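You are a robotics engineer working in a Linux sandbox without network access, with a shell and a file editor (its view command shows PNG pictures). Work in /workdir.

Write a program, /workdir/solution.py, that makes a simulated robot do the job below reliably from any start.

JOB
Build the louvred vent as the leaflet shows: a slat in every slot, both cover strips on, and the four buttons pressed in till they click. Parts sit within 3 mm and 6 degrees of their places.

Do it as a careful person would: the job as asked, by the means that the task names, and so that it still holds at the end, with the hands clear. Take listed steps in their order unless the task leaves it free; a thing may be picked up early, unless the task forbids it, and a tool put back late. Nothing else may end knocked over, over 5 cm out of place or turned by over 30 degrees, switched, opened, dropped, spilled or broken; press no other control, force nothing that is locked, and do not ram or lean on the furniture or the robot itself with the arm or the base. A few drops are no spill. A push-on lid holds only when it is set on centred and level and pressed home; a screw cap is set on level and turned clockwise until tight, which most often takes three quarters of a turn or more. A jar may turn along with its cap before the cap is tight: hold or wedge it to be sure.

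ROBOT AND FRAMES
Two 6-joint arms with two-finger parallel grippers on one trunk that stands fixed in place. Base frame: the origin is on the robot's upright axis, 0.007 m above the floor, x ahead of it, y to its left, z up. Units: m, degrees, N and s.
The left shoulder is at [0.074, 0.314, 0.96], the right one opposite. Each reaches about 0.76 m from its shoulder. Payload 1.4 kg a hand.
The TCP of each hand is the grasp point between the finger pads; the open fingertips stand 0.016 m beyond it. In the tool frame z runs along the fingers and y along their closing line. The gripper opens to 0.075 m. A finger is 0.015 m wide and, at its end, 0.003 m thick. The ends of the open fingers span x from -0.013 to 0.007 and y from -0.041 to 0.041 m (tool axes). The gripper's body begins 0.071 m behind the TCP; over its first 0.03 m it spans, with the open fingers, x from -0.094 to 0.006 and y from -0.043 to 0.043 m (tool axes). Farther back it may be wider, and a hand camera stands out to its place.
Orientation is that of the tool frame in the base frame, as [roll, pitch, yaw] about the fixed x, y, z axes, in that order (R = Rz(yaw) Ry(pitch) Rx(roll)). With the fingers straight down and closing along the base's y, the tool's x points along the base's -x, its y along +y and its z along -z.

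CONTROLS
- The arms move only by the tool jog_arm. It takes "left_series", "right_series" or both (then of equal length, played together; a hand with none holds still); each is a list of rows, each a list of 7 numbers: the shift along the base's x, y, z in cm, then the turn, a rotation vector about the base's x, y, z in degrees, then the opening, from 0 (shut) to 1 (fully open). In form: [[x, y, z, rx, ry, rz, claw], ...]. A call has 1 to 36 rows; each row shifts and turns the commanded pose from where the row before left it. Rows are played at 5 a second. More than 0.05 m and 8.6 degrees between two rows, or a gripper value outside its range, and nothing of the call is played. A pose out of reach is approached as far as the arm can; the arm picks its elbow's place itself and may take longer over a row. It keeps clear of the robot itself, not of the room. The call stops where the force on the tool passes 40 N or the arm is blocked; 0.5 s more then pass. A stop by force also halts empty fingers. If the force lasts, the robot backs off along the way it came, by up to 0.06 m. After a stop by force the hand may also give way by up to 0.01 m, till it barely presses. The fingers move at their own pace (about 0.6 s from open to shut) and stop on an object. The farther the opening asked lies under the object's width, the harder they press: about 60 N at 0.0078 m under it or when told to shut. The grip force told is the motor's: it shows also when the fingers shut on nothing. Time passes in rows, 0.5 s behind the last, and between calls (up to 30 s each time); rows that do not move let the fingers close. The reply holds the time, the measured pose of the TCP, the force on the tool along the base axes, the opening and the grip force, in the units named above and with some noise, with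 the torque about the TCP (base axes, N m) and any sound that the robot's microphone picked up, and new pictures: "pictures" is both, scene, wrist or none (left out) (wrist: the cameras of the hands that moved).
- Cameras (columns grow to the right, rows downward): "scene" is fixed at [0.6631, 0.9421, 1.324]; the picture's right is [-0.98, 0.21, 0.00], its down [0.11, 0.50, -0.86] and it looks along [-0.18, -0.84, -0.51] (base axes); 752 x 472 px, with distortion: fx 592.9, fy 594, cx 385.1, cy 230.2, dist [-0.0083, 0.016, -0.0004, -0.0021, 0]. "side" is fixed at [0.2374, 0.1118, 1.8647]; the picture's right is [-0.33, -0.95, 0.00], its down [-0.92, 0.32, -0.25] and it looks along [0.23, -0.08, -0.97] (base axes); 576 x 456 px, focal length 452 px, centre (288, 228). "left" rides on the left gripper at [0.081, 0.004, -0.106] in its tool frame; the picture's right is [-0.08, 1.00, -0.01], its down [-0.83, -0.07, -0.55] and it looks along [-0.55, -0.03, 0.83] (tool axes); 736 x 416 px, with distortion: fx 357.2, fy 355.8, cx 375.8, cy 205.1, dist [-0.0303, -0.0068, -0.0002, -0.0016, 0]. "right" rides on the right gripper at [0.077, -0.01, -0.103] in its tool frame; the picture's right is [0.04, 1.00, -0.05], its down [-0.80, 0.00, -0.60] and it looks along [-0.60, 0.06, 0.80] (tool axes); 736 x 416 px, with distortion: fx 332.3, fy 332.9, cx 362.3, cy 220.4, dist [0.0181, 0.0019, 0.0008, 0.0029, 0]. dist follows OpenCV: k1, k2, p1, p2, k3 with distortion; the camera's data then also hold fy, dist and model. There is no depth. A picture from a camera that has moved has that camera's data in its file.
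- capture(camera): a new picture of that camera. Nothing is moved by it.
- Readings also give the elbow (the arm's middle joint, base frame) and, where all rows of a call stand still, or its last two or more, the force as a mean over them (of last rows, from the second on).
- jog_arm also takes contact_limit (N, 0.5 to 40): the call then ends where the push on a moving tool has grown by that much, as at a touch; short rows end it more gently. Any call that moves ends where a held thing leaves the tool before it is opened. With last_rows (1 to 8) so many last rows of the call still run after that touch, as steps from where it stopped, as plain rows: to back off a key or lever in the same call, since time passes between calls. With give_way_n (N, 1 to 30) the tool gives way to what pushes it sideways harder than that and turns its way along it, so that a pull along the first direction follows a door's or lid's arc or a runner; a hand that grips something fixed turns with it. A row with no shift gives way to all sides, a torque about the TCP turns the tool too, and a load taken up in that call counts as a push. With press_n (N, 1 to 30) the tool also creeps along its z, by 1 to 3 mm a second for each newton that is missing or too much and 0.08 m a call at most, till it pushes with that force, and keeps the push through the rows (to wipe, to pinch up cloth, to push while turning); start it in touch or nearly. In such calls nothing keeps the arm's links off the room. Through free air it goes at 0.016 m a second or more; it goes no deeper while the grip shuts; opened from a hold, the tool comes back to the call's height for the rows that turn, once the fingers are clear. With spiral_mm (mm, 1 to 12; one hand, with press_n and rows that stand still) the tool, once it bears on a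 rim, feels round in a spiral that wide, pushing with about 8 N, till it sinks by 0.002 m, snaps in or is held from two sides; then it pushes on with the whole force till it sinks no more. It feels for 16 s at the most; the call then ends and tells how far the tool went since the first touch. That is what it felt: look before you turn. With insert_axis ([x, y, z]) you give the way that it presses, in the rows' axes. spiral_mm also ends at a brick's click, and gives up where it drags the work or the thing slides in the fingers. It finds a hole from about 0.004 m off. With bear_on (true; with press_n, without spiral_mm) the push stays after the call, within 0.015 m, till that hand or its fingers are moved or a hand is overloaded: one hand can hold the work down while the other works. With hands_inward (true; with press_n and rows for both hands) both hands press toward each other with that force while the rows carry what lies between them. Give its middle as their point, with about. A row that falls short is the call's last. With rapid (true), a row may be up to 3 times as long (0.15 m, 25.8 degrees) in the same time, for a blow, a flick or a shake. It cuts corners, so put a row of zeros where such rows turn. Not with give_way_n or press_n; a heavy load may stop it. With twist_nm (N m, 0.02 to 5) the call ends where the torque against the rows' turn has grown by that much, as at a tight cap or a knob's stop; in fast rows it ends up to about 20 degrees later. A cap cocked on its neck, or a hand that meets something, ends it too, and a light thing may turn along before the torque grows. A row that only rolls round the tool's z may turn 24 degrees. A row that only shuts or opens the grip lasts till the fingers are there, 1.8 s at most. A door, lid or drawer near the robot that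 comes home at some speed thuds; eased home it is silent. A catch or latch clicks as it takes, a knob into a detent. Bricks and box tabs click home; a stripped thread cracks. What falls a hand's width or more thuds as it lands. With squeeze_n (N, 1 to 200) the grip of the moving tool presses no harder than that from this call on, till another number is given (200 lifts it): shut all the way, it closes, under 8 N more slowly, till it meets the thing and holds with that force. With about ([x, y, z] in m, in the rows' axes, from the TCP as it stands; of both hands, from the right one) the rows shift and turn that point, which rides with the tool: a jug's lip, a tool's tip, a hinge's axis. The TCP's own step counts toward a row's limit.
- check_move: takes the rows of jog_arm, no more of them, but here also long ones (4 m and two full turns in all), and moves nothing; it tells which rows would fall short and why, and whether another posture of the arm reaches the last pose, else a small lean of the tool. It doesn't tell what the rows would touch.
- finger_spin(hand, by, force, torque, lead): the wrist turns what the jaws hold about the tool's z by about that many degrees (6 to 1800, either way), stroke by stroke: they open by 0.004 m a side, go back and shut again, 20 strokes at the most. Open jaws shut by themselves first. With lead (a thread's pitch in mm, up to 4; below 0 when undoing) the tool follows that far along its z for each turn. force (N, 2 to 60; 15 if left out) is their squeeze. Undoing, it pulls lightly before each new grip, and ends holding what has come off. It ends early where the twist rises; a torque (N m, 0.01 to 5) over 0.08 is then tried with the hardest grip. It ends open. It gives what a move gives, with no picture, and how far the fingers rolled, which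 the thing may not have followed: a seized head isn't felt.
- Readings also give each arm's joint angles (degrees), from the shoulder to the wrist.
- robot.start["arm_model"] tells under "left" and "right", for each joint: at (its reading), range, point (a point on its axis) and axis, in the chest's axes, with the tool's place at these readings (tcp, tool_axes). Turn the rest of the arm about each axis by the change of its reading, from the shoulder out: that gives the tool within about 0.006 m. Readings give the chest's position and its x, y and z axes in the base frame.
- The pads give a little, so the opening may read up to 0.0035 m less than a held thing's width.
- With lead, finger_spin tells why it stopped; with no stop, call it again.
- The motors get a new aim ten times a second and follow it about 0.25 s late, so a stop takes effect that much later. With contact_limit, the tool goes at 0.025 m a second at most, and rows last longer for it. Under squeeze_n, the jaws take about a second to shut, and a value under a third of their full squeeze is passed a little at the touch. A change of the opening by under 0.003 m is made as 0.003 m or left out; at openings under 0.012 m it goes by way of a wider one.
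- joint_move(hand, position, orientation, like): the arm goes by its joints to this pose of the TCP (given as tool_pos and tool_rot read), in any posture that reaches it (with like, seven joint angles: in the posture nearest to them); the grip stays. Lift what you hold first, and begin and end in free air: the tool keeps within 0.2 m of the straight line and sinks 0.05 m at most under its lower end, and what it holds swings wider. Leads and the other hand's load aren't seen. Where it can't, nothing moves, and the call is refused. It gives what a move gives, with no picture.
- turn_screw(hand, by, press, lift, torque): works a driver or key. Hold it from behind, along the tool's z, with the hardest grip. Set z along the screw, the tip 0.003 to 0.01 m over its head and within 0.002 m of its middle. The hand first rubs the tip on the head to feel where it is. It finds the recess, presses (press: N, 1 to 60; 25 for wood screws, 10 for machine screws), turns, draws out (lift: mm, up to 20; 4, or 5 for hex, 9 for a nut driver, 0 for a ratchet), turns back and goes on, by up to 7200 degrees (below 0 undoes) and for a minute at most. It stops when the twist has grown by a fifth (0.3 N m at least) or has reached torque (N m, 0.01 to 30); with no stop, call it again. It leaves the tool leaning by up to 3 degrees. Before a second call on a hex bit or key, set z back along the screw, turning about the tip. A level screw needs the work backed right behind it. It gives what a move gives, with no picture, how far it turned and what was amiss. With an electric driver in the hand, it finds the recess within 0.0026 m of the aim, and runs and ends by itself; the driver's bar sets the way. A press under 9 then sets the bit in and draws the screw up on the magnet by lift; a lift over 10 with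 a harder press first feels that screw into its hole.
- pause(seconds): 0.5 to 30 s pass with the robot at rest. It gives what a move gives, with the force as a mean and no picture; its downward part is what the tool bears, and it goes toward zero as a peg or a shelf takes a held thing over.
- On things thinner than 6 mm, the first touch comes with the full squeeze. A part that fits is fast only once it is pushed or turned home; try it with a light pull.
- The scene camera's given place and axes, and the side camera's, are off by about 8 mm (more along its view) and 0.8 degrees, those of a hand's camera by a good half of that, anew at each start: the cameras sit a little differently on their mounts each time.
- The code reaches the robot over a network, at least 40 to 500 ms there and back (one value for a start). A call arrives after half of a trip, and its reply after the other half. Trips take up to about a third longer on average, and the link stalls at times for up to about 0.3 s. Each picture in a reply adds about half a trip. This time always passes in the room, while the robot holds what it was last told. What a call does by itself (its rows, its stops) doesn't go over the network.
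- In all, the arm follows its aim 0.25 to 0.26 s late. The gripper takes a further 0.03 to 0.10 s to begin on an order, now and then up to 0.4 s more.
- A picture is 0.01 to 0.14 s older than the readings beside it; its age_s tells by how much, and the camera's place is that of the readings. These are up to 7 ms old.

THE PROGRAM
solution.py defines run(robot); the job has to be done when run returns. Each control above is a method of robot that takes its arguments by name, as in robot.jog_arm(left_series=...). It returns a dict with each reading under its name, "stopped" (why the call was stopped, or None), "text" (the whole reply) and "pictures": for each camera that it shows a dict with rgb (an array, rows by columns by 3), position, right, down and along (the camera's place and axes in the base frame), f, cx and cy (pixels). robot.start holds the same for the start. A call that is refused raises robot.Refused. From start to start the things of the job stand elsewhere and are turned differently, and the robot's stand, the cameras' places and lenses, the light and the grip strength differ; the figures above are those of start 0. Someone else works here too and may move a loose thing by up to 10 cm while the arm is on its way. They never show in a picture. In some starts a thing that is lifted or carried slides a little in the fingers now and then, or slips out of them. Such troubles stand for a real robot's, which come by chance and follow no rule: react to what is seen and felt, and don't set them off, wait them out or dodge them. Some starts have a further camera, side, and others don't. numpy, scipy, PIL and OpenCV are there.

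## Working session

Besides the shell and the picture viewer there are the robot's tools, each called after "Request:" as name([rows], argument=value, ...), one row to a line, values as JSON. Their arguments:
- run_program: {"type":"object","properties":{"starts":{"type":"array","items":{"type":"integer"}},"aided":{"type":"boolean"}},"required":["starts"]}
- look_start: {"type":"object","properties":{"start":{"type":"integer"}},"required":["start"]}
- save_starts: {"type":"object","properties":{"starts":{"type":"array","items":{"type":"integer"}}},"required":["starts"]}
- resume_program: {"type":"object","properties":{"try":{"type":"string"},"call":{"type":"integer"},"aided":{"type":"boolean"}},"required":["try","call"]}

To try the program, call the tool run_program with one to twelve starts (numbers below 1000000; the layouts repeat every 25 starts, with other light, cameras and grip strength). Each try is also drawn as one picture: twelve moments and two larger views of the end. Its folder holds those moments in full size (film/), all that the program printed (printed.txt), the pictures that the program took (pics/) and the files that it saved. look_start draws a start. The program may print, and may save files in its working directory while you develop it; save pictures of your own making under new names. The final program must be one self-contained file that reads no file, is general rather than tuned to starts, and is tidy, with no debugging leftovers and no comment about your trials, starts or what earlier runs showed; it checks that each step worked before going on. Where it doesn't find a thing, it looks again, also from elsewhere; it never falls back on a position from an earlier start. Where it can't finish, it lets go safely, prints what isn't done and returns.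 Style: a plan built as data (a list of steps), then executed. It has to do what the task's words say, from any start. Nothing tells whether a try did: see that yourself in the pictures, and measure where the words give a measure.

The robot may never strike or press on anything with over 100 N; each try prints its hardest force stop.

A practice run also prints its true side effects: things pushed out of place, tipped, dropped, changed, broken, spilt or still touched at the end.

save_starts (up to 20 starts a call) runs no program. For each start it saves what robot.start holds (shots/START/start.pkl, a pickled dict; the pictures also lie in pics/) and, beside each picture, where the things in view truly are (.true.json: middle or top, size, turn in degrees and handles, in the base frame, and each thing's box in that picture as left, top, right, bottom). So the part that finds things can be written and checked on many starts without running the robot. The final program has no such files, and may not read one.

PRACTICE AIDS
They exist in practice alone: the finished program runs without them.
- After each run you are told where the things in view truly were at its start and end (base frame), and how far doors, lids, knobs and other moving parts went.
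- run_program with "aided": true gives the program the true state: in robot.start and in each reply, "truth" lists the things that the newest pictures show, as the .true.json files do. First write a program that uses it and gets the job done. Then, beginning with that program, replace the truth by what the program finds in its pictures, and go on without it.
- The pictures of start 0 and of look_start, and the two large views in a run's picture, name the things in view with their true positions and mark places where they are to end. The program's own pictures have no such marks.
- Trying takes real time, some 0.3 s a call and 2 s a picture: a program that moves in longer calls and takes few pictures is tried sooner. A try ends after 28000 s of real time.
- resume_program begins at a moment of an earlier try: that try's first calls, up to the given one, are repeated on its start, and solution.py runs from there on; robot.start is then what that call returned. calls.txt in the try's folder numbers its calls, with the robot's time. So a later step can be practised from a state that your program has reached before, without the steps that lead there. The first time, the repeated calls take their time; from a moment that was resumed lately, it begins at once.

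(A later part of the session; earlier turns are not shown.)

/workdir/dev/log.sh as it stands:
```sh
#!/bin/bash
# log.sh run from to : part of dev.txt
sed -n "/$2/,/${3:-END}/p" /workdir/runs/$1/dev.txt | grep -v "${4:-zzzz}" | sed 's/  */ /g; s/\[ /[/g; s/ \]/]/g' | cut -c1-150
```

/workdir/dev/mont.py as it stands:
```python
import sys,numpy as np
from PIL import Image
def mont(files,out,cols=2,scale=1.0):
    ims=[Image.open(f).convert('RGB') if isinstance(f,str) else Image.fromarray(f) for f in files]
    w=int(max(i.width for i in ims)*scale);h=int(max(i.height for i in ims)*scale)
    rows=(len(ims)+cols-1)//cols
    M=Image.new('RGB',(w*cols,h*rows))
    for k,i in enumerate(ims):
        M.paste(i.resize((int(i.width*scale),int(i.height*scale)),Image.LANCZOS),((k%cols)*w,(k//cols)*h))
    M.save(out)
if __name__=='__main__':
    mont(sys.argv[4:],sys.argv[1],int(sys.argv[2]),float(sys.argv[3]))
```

```bash
cd /workdir && dev/log.sh 021_start3 "STEP 5" "END" | cut -c1-140; dev/log.sh 021_start5 "STEP 5" "ck 8" | head -14;  dev/log.sh 021_start5 "STEP 2" "STEP 3" | tail -28 | grep -v "look\|settle"; dev/log.sh 021_start8 "STEP 11" "END" "look\|settle" | cut -c1-200; grep "out of reach" runs/021_start8/dev.txt
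```

```text
[130 278s] STEP 5 slat 4 ck 6
[132 284s] look 31 left 1243 0.74 [-0.04 -0.12 -0.17 0.02 0.06 -0.02]
[132 284s] slat [(136, 0.83)] moved [0.15 -0.35 -0.17 -0.57 -0.09 -0.05] sd [1.4 0.13 1.06]
[133 288s] lead l take err [-0.1 -1.3 -1.2 0.2 0. -0.1] gap 23.9
[134 289s] lead l settle err [-1.2 -0.1 -0.4 -0.1 0.3 -0.] gap 23.9
[135 290s] grip left None 6.0
[136 292s] jog_arm ['stopped in row 5 (left hand): the held thing left the tool; the commanded pose is now the measured one']
[137 294s] TROUBLE Setback('a slat slipped out of the left hand')
[137 294s] STEP 5 slat 4 ck 7
[141 302s] look 32 left 1307 0.76 [-0. 0.16 -0.03 0.03 0.01 0.05]
[141 302s] TRUTH slat [-6. 278. 27.] yaw 94.0 tilt 0 off 32
[143 306s] look 33 left 1013 0.75 [-0.06 -0.4 0.16 -0.02 -0.01 -0.06]
[145 311s] look 34 left 1164 0.73 [0.09 0.08 -0.04 -0.03 -0.04 -0.01]
[147 325s] look 35 right 1267 0.65 [-0.06 -0.43 -0.15 -0.07 -0.1 -0.05]
[147 325s] slat [(122, 0.22)] moved [-0.02 -1.45 -0.01 -0.56 0.04 -0.66] sd [1.45 0.91 0.97]
[147 325s] TROUBLE Setback('a slat is not where it was')
[147 325s] STEP 5 slat 4 ck 8
[150 335s] look 36 right 1511 0.73 [-0.41 -0.02 0.32 0.04 -0.02 0.02]
[152 339s] look 37 right 1076 0.74 [-0.29 -0.34 -0.13 0.16 -0.05 -0.01]
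[154 345s] look 38 right 1505 0.72 [-0.43 0.39 0.22 0.02 -0.02 0.03]
[156 358s] look 39 right 1398 0.72 [1.3 -0.85 0.16 -0.05 -0.05 -0.35]
[158 362s] look 40 right 1018 0.76 [0.09 -0.56 -0.28 0.03 0.1 -0.05]
[160 368s] look 41 right 1319 0.72 [-0.19 -0.05 -1.14 -0.12 0.07 -0.07]
[160 368s] TROUBLE Setback('no hand can take the slat as it lies')
[160 368s] STEP 5 slat 4 ck 9
[160 368s] TROUBLE Setback('no hand can take the slat as it lies')
[160 368s] STEP 15 clear the hands ck 10
[161 393s] LEFT ['slat 4', 'slat 5', 'slat 6', 'slat 7', 'cover strip 1', 'cover strip 2', 'button 1', 'button 2', 'button 3', 'button 4']
[161 393s] END cpu 85.905361254
[139 309s] STEP 5 slat 4 ck 7
[141 315s] look 33 left 1409 0.65 [-0.15 0.25 -0.03 0.01 0.03 -0.09]
[141 315s] slat [(134, 0.77)] moved [0.21 -1.4 -0.77 -3.1 -0.01 -0.16] sd [0.95 0.18 1.07]
[142 319s] lead l take err [-1.4 -1.8 -3.2 0.4 0.2 -0.2] gap 23.8
[143 320s] lead l settle err [-0.8 0.3 -1.3 -0.1 0.3 -0.] gap 23.8
[144 321s] grip left None 6.1
[149 331s] look 34 left 1000 0.65 [-0.18 0.09 0.27 -0.02 -0.09 -0.05]
[149 331s] look 34 right 1209 0.69 [-0.41 0.64 0.22 -0.03 -0.02 -0.03]
[149 331s] slat [(101, 0.52), (117, 0.52)] moved [1.51 2.36 1.25 -1.65 -0.87 1.22] sd [0.57 0.56 0.34]
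[149 331s] TROUBLE Setback('the slat in the left hand was not made out')
[149 331s] STEP 5 slat 4 ck 8
[154 349s] STEP 5 slat 4 ck 9
[159 367s] look 36 left 1001 0.65 [-0.01 -0.44 0.25 -0.04 0.01 -0.]
[159 367s] look 36 right 1180 0.7 [-0.39 0.44 0.15 -0.04 -0.04 -0.06]
[48 99s] slat [(101, 0.5), (115, 0.67)] moved [3.42 1.04 -0.14 -1.63 -0.8 1.21] sd [0.62 0.66 0.38]
[49 108s] lead r hand_over err [0.4 -0.7 -1.5 -0.3 0.3 -0.1] gap 29.9
[51 111s] grip right None 6.1
[57 124s] slat [(103, 0.6), (88, 0.81)] moved [-2.67 0.13 -0.38 0.2 0.85 -0.71] sd [0.3 0.3 0.23]
[58 128s] lead r insert_slat err [-1.4 -0.9 -4.2 0. 0.6 -0.1] gap 5.8
[62 138s] lead r insert_slat err [-1. 0.6 0.2 0.3 0.3 0.] gap 5.8
[64 138s] slat [(102, 0.76), (92, 0.83)] moved [0. -0.09 -0.93 0.09 -0.04 0.13] sd [0.28 0.2 0.19]
[69 144s] slat [(52, 0.82), (104, 0.6)] moved [-0.03 -0.23 2.94 0.17 1.51 0.12] sd [0.41 0.18 0.19]
[69 144s] TROUBLE Setback('the slat is not home')
[69 144s] STEP 2 slat 1 ck 4
[73 158s] lead r press_on err [-0.8 -0.2 0.9 -0.1 0.1 0.] gap 0.0
[74 159s] lead r push_down err [-3.3 -1.6 -3.5 -0.2 0.7 -0.] gap 0.0
[75 161s] lead r push_down err [-3.1 -3. -5. -0.9 1.1 -0.1] gap 0.0
[76 162s] lead r push_down err [-1.9 -2.4 -2.3 -0.6 0.5 -0.2] gap 0.0
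[79 165s] slat [(110, 0.7)] moved [-0. -0.12 0.35 -0.13 -0.9 -0.05] sd [0.56 0.44 1.11]
[79 165s] STEP 3 slat 2 ck 5
[286 658s] STEP 11 button 1 ck 12
[288 667s] button [(34, 0.79)] moved [-0.29 -0.09 -0.2 0.02 -0.24 0.02] sd [0.32 0.22 0.32]
[289 670s] lead r take err [-1.1 -0.2 -2. -0. -0.2 0.1] gap 30.0
[291 672s] grip right None 14.4
[295 689s] jog_arm ['left hand out of reach, approached as far as the arm can: row 16 (row 16: the arm would meet the other arm; short by 0.006 m and 
[296 690s] TROUBLE Setback('the left hand was stopped: None')
[296 690s] STEP 11 button 1 ck 13
[296 690s] TROUBLE Setback('the button has slid in the fingers')
[296 690s] STEP 11 button 1 ck 14
[296 690s] TROUBLE Setback('the button has slid in the fingers')
[296 690s] STEP 11 button 1 ck 15
[296 690s] TROUBLE Setback('the button has slid in the fingers')
[296 690s] STEP 15 clear the hands ck 16
[300 703s] TROUBLE Setback('the right hand was held up')
[300 703s] STEP 15 clear the hands ck 17
[302 705s] TROUBLE Setback('the right hand was held up')
[302 705s] STEP 15 clear the hands ck 18
[304 708s] TROUBLE Setback('the right hand was held up')
[304 708s] STEP 15 clear the hands ck 19
[306 711s] lead r put_down err [-1.1 -0. -0.2 -0.1 -0.4 -0.] gap 14.4
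[309 720s] LEFT ['button 1', 'button 2', 'button 3', 'button 4']
[309 720s] END cpu 93.739369654
[295 689s] jog_arm ['left hand out of reach, approached as far as the arm can: row 16 (row 16: the arm would meet the other arm; short by 0.006 m and 0.0 degrees)']
```

```bash
cd /workdir && python3 dev/mont.py /tmp/m.png 2 1.2 runs/021_start5/o/034l.jpg runs/021_start5/o/034r.jpg runs/021_start3/o/032l.jpg runs/021_start3/o/035r.jpg
```

```text
(no output)
```

View /tmp/m.png

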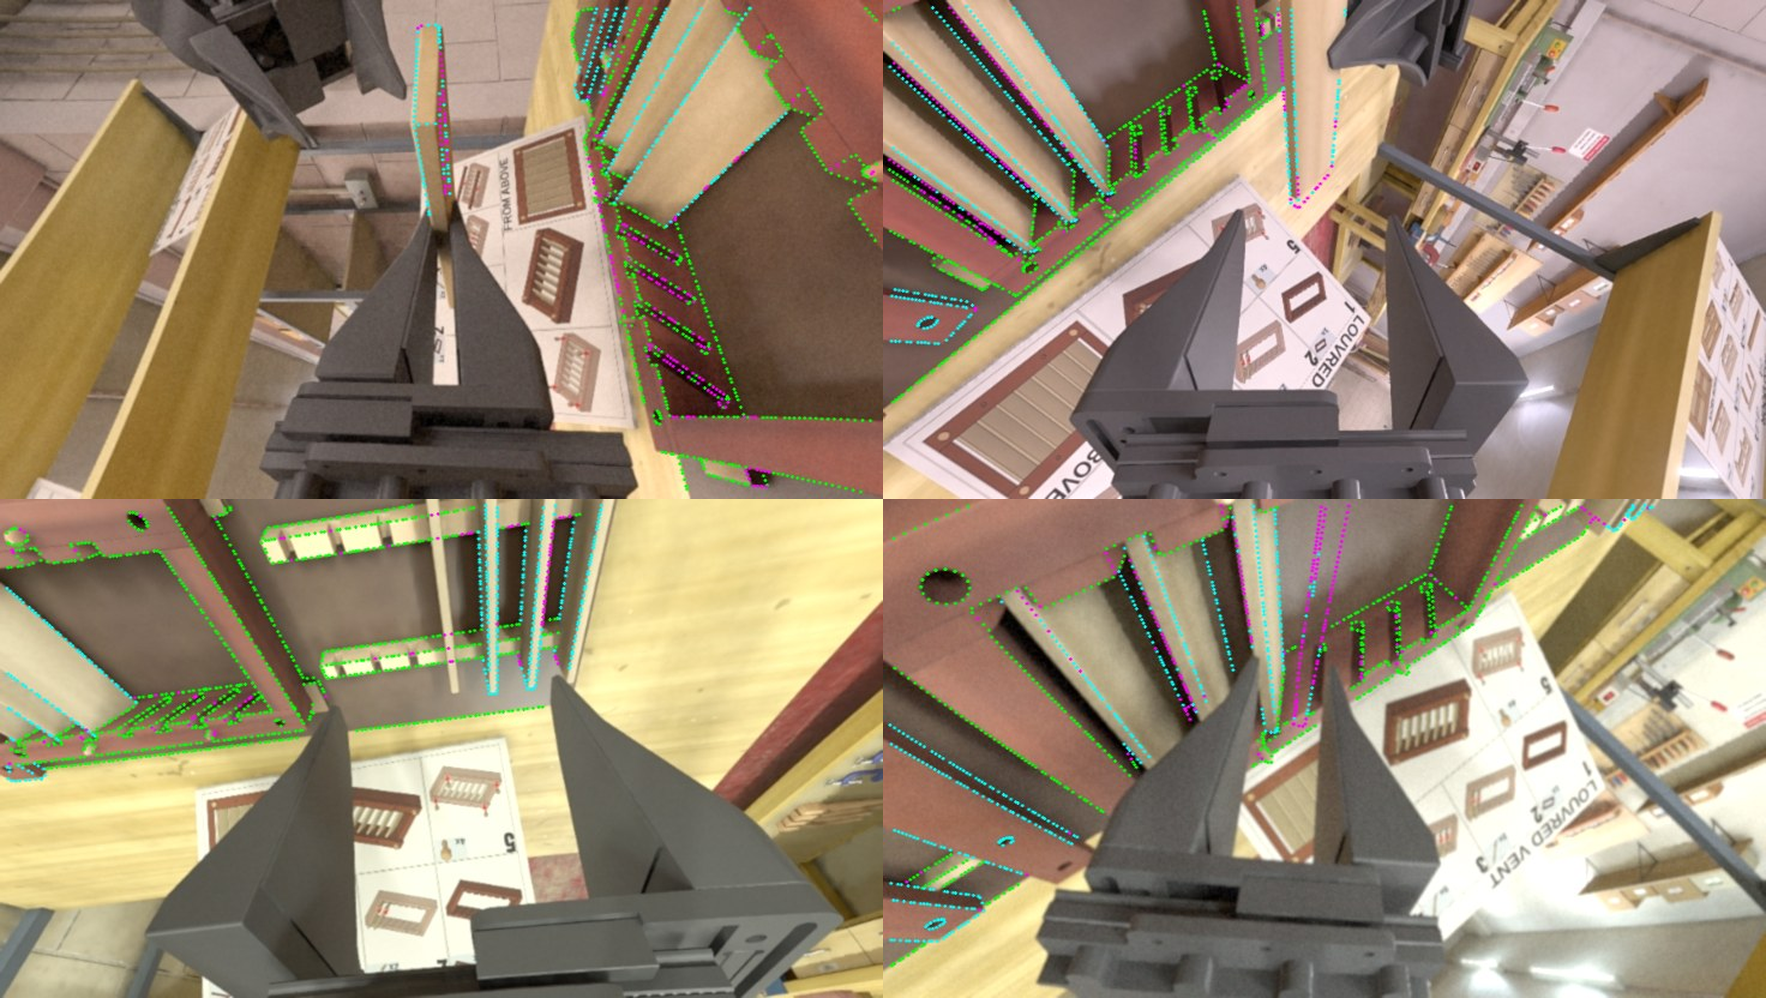

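```bash
cd /workdir && wc -l dev/src/*.py
```

```text
   80 dev/src/a_head.py
  129 dev/src/b_solids.py
  140 dev/src/c_parts.py
  329 dev/src/d_vision.py
   73 dev/src/d_wsearch.py
  123 dev/src/e_arm.py
  145 dev/src/f_hands.py
  340 dev/src/g_cell.py
   41 dev/src/h_survey.py
  140 dev/src/h_take.py
  167 dev/src/i_slats.py
  116 dev/src/j_strips.py
  100 dev/src/k_buttons.py
   44 dev/src/z_plan.py
 1967 total
```

```bash
cd /workdir && cat dev/src/a_head.py dev/src/b_solids.py dev/src/c_parts.py
```

```text
"""Builds the louvred vent: seven slats, two cover strips, four buttons.

All places are measured with the hand cameras by fitting solid models of the
parts to the edges in the pictures. The arms are soft, so every part is led
home by touch, with light pushes against the faces that guide it.
"""
import collections
import itertools
import re

import cv2
import numpy as np
from scipy.linalg import block_diag
from scipy.spatial import ConvexHull
from scipy.spatial.transform import Rotation

MM = 0.001
DEG = np.pi / 180
X, Y, Z = np.eye(3)


# ---------------------------------------------------------------- poses

def unit(v):
    return v / np.linalg.norm(v, axis=-1, keepdims=True)


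def rot(vector):
    return cv2.Rodrigues(np.asarray(vector, float))[0]


def rotvec(matrix):
    axis = (matrix - matrix.T)[[2, 0, 1], [1, 2, 0]] / 2
    sine, cosine = np.linalg.norm(axis), (np.trace(matrix) - 1) / 2
    if cosine < -0.9:
        return Rotation.from_matrix(matrix).as_rotvec()
    return axis * np.arctan2(sine, cosine) / max(sine, 1e-12)


def squared(axes):
    """The rotation nearest to three rounded axes."""
    return Rotation.from_matrix(np.array(axes).T).as_matrix()


def pose(position=(0, 0, 0), rotation=None):
    t = np.eye(4)
    t[:3, 3] = position
    if rotation is not None:
        t[:3, :3] = rotation
    return t


def inv(t):
    return pose(-t[:3, :3].T @ t[:3, 3], t[:3, :3].T)


def carry(t, points):
    return np.asarray(points, float) @ t[:3, :3].T + t[:3, 3]


def nudge(t, twist):
    """The pose shifted by twist[:3] and turned in place by twist[3:]."""
    return pose(t[:3, 3] + twist[:3], rot(twist[3:]) @ t[:3, :3])


def offset(t, origin):
    """The twist that nudges origin to t."""
    return np.r_[t[:3, 3] - origin[:3, 3], rotvec(t[:3, :3] @ origin[:3, :3].T)]


def cross_matrix(v):
    return np.array([[0, -v[2], v[1]], [v[2], 0, -v[0]], [-v[1], v[0], 0]])


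def spread(shift_mm, turn_deg, axes=None):
    """Covariance of a twist from its deviations along and about three axes."""
    s = np.r_[np.ones(3) * shift_mm * MM, np.ones(3) * turn_deg * DEG]
    both = np.kron(np.eye(2), np.eye(3) if axes is None else axes)
    return both @ np.diag(s ** 2) @ both.T


# ---------------------------------------------------------------- solid models

NOTHING, BOARD, RED, COVER, PALE, BEECH, TABLE, HOLE, ROBOT, FINGER = range(10)


class Solid:
    """A convex piece, given by its corners in mm."""

    def __init__(self, corners, material, rounded=False):
        self.corners = np.array(corners, float) * MM
        self.material = material
        self.middle = self.corners.mean(axis=0)
        self.radius = np.linalg.norm(self.corners - self.middle, axis=1).max()
        hull = ConvexHull(self.corners)
        _, first, face = np.unique(np.round(hull.equations, 5) + 0.0, axis=0,
                                   return_index=True, return_inverse=True)
        self.planes = hull.equations[first]
        self.edges = []
        for i, (simplex, neighbours) in enumerate(zip(hull.simplices, hull.neighbors)):
            for k, j in enumerate(neighbours):
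                a, b = self.planes[face[i], :3], self.planes[face[j], :3]
                if i < j and a @ b < 0.99999:
                    outline_only = material == FINGER or rounded and a @ b > 0.6
                    self.edges.append((*self.corners[np.delete(simplex, k)], a, b, outline_only))


def box(xs, ys, zs, material):
    return Solid([(x, y, z) for x in xs for y in ys for z in zs], material)


def lathe(x, y, profile, material, sides=16):
    """A turned piece about an upright axis; profile lists (radius, height)."""
    angles = np.arange(sides) * 2 * np.pi / sides
    return Solid([(x + r * np.cos(a), y + r * np.sin(a), z) for r, z in profile for a in angles],
                 material, rounded=True)


def hole(x, y, z, radius):
    return lathe(x, y, [(radius, z - 0.03), (radius, z + 0.03)], HOLE)


def clipped(polygon, *limits):
    """The part of a convex polygon where normal . point <= level for all limits."""
    for normal, level in limits:
        points, polygon = np.array(polygon, float), []
        for p, q in zip(points, np.roll(points, -1, axis=0)):
            a, b = p @ normal - level, q @ normal - level
            if a <= 0:
                polygon.append(p)
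            if a * b < 0:
                polygon.append(p + (q - p) * a / (a - b))
    return polygon


def along_edges(solids, spacing):
    """Rows of: a point on an edge, the step to the next, the two faces' normals, outline only."""
    rows = []
    for solid in solids:
        for p, q, a, b, outline_only in solid.edges:
            count = max(1, int(round(np.linalg.norm(q - p) / spacing)))
            rows += [np.r_[p + (q - p) * (i + 0.5) / count, (q - p) / count, a, b, outline_only]
                     for i in range(count)]
    return np.array(rows).reshape(-1, 13)


class Shape:
    """Solids that move together, with points along their edges."""

    def __init__(self, solids, spacing=2 * MM):
        self.solids = solids
        rows = along_edges([s for s in solids if s.material not in (ROBOT, TABLE)], spacing)
        self.points, self.steps, self.side_a, self.side_b = np.split(rows[:, :12], 4, axis=1)
        self.soft = rows[:, 12] > 0
        self.hard = [s for s in solids if s.material != HOLE]
        feelers = np.concatenate([s.corners for s in self.hard] + [along_edges(self.hard, 5 * MM)[:, :3]])
        self.feelers = feelers[np.unique(np.round(feelers / (2 * MM)), axis=0, return_index=True)[1]]
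        self.middles = np.array([s.middle for s in self.hard])
        self.radii = np.array([s.radius for s in self.hard])


class Body:
    """A shape at a place; with a covariance, the fit may move it."""

    def __init__(self, shape, place=None, covariance=None):
        self.shape = shape
        self.place = np.eye(4) if place is None else place
        self.covariance = covariance


def cast(bodies, eye, rays):
    """First hits of unit rays: distance, material, normal and index of the body."""
    count = len(rays)
    depth = np.full(count, 9.0)
    material = np.zeros(count, int)
    normal = np.zeros((count, 3))
    owner = np.full(count, -1)
    for index, body in enumerate(bodies):
        turn = body.place[:3, :3]
        origin, local = carry(inv(body.place), eye), rays @ turn
        for solid in body.shape.solids:
            towards = unit(solid.corners - origin)
            axis = unit(towards.mean(axis=0))
            cone = (towards @ axis).min()
            near = np.flatnonzero(local @ axis >= cone) if cone > 0 else np.arange(count)
            if not len(near):
                continue
            slope = local[near] @ solid.planes[:, :3].T + 1e-12
            t = -(solid.planes[:, :3] @ origin + solid.planes[:, 3]) / slope
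            entries = np.where(slope < 0, t, -9)
            entry = entries.max(axis=1)
            hit = (entry <= np.where(slope > 0, t, 9).min(axis=1)) & (entry > 0) & (entry < depth[near])
            near = near[hit]
            depth[near], material[near], owner[near] = entry[hit], solid.material, index
            normal[near] = solid.planes[entries[hit].argmax(axis=1), :3] @ turn.T
    return depth, material, normal, owner


def clearance(some, others, enough=0.03):
    """About how far two groups of bodies are apart; below zero they overlap."""
    for a, b in itertools.product(some, others):
        for probe, target in ((a, b), (b, a)):
            shape, between = target.shape, inv(target.place) @ probe.place
            points = between[:3, :3] @ probe.shape.feelers.T + between[:3, 3:]
            outside = np.maximum(points.min(axis=1) - shape.middles, shape.middles - points.max(axis=1))
            for i in np.flatnonzero(np.linalg.norm(np.maximum(outside, 0), axis=1) - shape.radii < enough):
                planes = shape.hard[i].planes
                enough = min(enough, (planes[:, :3] @ points + planes[:, 3:]).max(axis=0).min())
    return enough

# ---------------------------------------------------------------- the kit
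# Sizes in mm. The jig's axes: origin on the board under the frame's middle,
# x along the slats away from the robot, y to the left, z up.

PIXEL_CENTRE = 0.5
FRAME_TOP = 41.8
TABLE_TOP = -7.0
SLOT_ANGLE = 49.5 * DEG
SLOT_DOWN = np.array([0, np.cos(SLOT_ANGLE), -np.sin(SLOT_ANGLE)])
SLOT_FACE = np.array([0, np.sin(SLOT_ANGLE), np.cos(SLOT_ANGLE)])
SLOT_MIDDLES = [np.array([0, 32.0 * k - 0.2, 22.7]) for k in range(-3, 4)]
SLAT_SIZE = np.array([148.6, 6.4, 41.4])
STRIP_SIZE = np.array([29.8, 276.0, 9.6])
RAIL_X, PIN_Y, BUTTON_Y = 82.0, 55.0, 118.0
BUTTON_HEAD, BUTTON_STEM, BUTTON_TOP = 16.0, 20.0, 12.7
FINGERTIP = np.array([7.0, 0.0, 16.0])     # the fingers' front corner, in the tool's axes
SIGHT = np.array([-np.sin(18 * DEG), 0, np.cos(18 * DEG)])     # a hand camera's clearest line, in the tool's axes
FIELD = np.array([0.85, 0.47])


def frame_solids():
    face, down = SLOT_FACE[1:], SLOT_DOWN[1:]
    outline = [(-138, 0), (138, 0), (138, FRAME_TOP), (-138, FRAME_TOP)]
    walls = [middle[1:] @ face for middle in SLOT_MIDDLES] + [1e3]
    teeth = [clipped(outline, (face, walls[0] - 3.85))]
    for k, middle in enumerate(SLOT_MIDDLES):
        lower, upper = walls[k] - 3.85, walls[k] + 3.85
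        lip = (upper - FRAME_TOP * face[1]) / face[0] + 2.3
        teeth.append(clipped(outline, (-face, -upper), (face, walls[k + 1] - 3.85), ((-1, 0), -lip)))
        teeth.append(clipped(outline, (face, upper), (-face, -lower), (-down, -(middle[1:] @ down + 21))))
    solids = []
    for s in (-1, 1):
        solids.append(box((s * 75.1, s * 95), (-138, 138), (0, FRAME_TOP), RED))
        solids.append(box((-67.1, 67.1), (s * 118.2, s * 138), (0, FRAME_TOP), RED))
        solids += [Solid([(s * x, y, z) for x in (67.1, 75.1) for y, z in tooth], RED) for tooth in teeth]
        for t in (-1, 1):
            solids.append(hole(s * RAIL_X, t * BUTTON_Y, FRAME_TOP, 4.3))
            pin = [(3, FRAME_TOP), (3, FRAME_TOP + 5.3), (1.2, FRAME_TOP + 9.3)]
            solids.append(lathe(s * RAIL_X, t * PIN_Y, pin, BEECH, 12))
    return solids


def jig_solids():
    solids = [box((-170, 149.5), (-400, 400), (-0.2, 0), BOARD),
              box((-170, 149.5), (-400, 400), (TABLE_TOP, -0.2), TABLE),
              box((-220, 220), (-460, 460), (-40, TABLE_TOP), TABLE),
              box((-99.5, 79.5), (-366, -338.6), (0, 24), PALE)]
    for s in (-1, 1):
        solids += [box((s * 69.8, s * 107.5), (t * 112.8, t * 150.5), (0, 7.8), PALE) for t in (-1, 1)]
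        solids.append(box((s * 43.1, s * 56.9), (167.5, 388.5), (0, 19.4), PALE))
        solids.append(box((s * 90 - 15, s * 90 - 5), (-295, -178), (0, 7.8), PALE))
    return solids


def strip_solids():
    x, y, z = STRIP_SIZE / 2
    return [box((-x, x), (-y, y), (-z, z), COVER)] + [
        hole(0, t * along, s * z, radius) for s in (-1, 1) for t in (-1, 1)
        for along, radius in ((BUTTON_Y, 4.55), (PIN_Y, 3.3))]


def button_solids():
    """A button about the middle of its head's underside, stem down."""
    head = [(8, 0), (8, 6.5), (7.4, 9), (6, 11.2), (3.5, BUTTON_TOP)]
    stem = [(4, 0), (4, 3 - BUTTON_STEM), (3.3, 1 - BUTTON_STEM), (2, -BUTTON_STEM)]
    return [lathe(0, 0, head, BEECH, 20), lathe(0, 0, stem, BEECH, 12)]


def finger_solids(side, material, margin):
    """A finger of the shut gripper, in the tool's axes."""
    sections = [[(x + margin * dx, side * (y + margin * dy), z + margin * (z > 0))
                 for x, y, dx, dy in ((7, inner, 1, -1), (7, outer, 1, 1), (back, inner, -1, -1),
                                      (back, inner + thickness, -1, 1))]
                for z, inner, outer, back, thickness in ((16, 0, 2.7, -4.3, 1.5), (-11, 1.2, 7.6, -33.6, 1.5),
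                                                         (-42, 0.5, 20.5, -62, 1.5), (-72, 0, 28, -94, 20))]
    return [Solid(a + b, material) for a, b in zip(sections, sections[1:])]


def palm_solids():
    camera = [(x, y, z) for x, z in ((101, -92), (60, -118), (114, -113), (76, -141)) for y in (-26, 26)]
    return [box((-96, 8), (-45, 45), (-135, -69), ROBOT), box((-80, -8), (-36, 36), (-260, -135), ROBOT),
            box((0, 76), (-22, 22), (-160, -122), ROBOT), Solid(camera, ROBOT)]


FRAME = Shape(frame_solids())
JIG = Shape(jig_solids())
BACKDROP = Shape([box((215, 400), (-250, 250), (-40, 20), TABLE), box((260, 400), (-250, 250), (20, 300), TABLE)])
SLAT = Shape([box(*np.outer(SLAT_SIZE / 2, (-1, 1)), PALE)])
STRIP = Shape(strip_solids())
BUTTON = Shape(button_solids(), 1 * MM)
PALM = Shape(palm_solids())
JAWS = [Shape(finger_solids(side, ROBOT, 1.0)) for side in (-1, 1)]
FINGERTIPS = [Shape(finger_solids(side, FINGER, 0.0)[:2]) for side in (-1, 1)]
FINGER_ROOTS = Shape([box((-100, 12), (-90, 90), (-80, -36), ROBOT)])


RACK_PLACES = [pose(np.array([0, 182.2 + 32 * k, 26.8]) * MM) for k in range(7)]
BLOCK_PLACES = [pose(np.array([x, -352.3, 24]) * MM) for x in (-85, -35, 15, 65)]
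STRIP_STORE = np.array([0, -240, 13]) * MM
SLOT_PLACES = [pose(middle * MM, np.c_[X, SLOT_FACE, -SLOT_DOWN]) for middle in SLOT_MIDDLES]
STRIP_PLACES = [pose(np.array([x, 0, FRAME_TOP + STRIP_SIZE[2] / 2]) * MM) for x in (RAIL_X, -RAIL_X)]
BUTTON_PLACES = [pose(np.array([x, y, FRAME_TOP + STRIP_SIZE[2]]) * MM)
                 for x in (RAIL_X, -RAIL_X) for y in (BUTTON_Y, -BUTTON_Y)]
HALF_TURNS = [np.eye(4)] + [pose(rotation=rot(axis * np.pi)) for axis in (X, Y, Z)]


class Kind:
    """A kind of loose part and its seats in the vent, with beads (x, y, z, radius) that fill it.

    Turned by lying it has its length along x; tilts says how far it may pitch and roll from there.
    """

    def __init__(self, name, shape, size, seats, tint, beads, lying, tilts):
        self.name, self.shape, self.size, self.seats, self.tint = name, shape, np.array(size) * MM, seats, tint
        self.beads, self.lying, self.tilts = np.array(beads) * MM, rot(lying * np.pi / 2), np.radians(tilts)

    def apart(self, one, other):
        """How far the part's points move from one place to another; a turn that changes nothing doesn't count."""
        if self.shape is BUTTON:
            return np.linalg.norm(carry(one, self.beads[-4:, :3]) - carry(other, self.beads[-4:, :3]), axis=1).max()
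        corners = self.shape.solids[0].corners
        return min(np.linalg.norm(carry(one @ turn, corners) - carry(other, corners), axis=1).max()
                   for turn in HALF_TURNS)


def beads_in(size):
    radius = size.min() / 2
    return [(*middle, radius) for middle in itertools.product(
        *(np.linspace(radius - side / 2, side / 2 - radius, int(np.ceil(side / 10))) for side in size))]


BUTTON_BEADS = [(x, y, 4, 4) for x in (-3, 3) for y in (-3, 3)] + [(0, 0, z, 4) for z in (9, -4, -10, -16)]
SLATS = Kind("slat", SLAT, SLAT_SIZE, SLOT_PLACES, PALE, beads_in(SLAT_SIZE), X, (15, 50))
STRIPS = Kind("strip", STRIP, STRIP_SIZE, STRIP_PLACES, RED, beads_in(STRIP_SIZE), Z, (8, 20))
BUTTONS = Kind("button", BUTTON, [BUTTON_HEAD] * 3, BUTTON_PLACES, PALE, BUTTON_BEADS, Y, (60, 1))


def gripper(tool, gap, fingers=JAWS):
    return [Body(shape, tool @ pose(Y * side * gap / 2)) for side, shape in zip((-1, 1), fingers)] + [Body(PALM, tool)]
```

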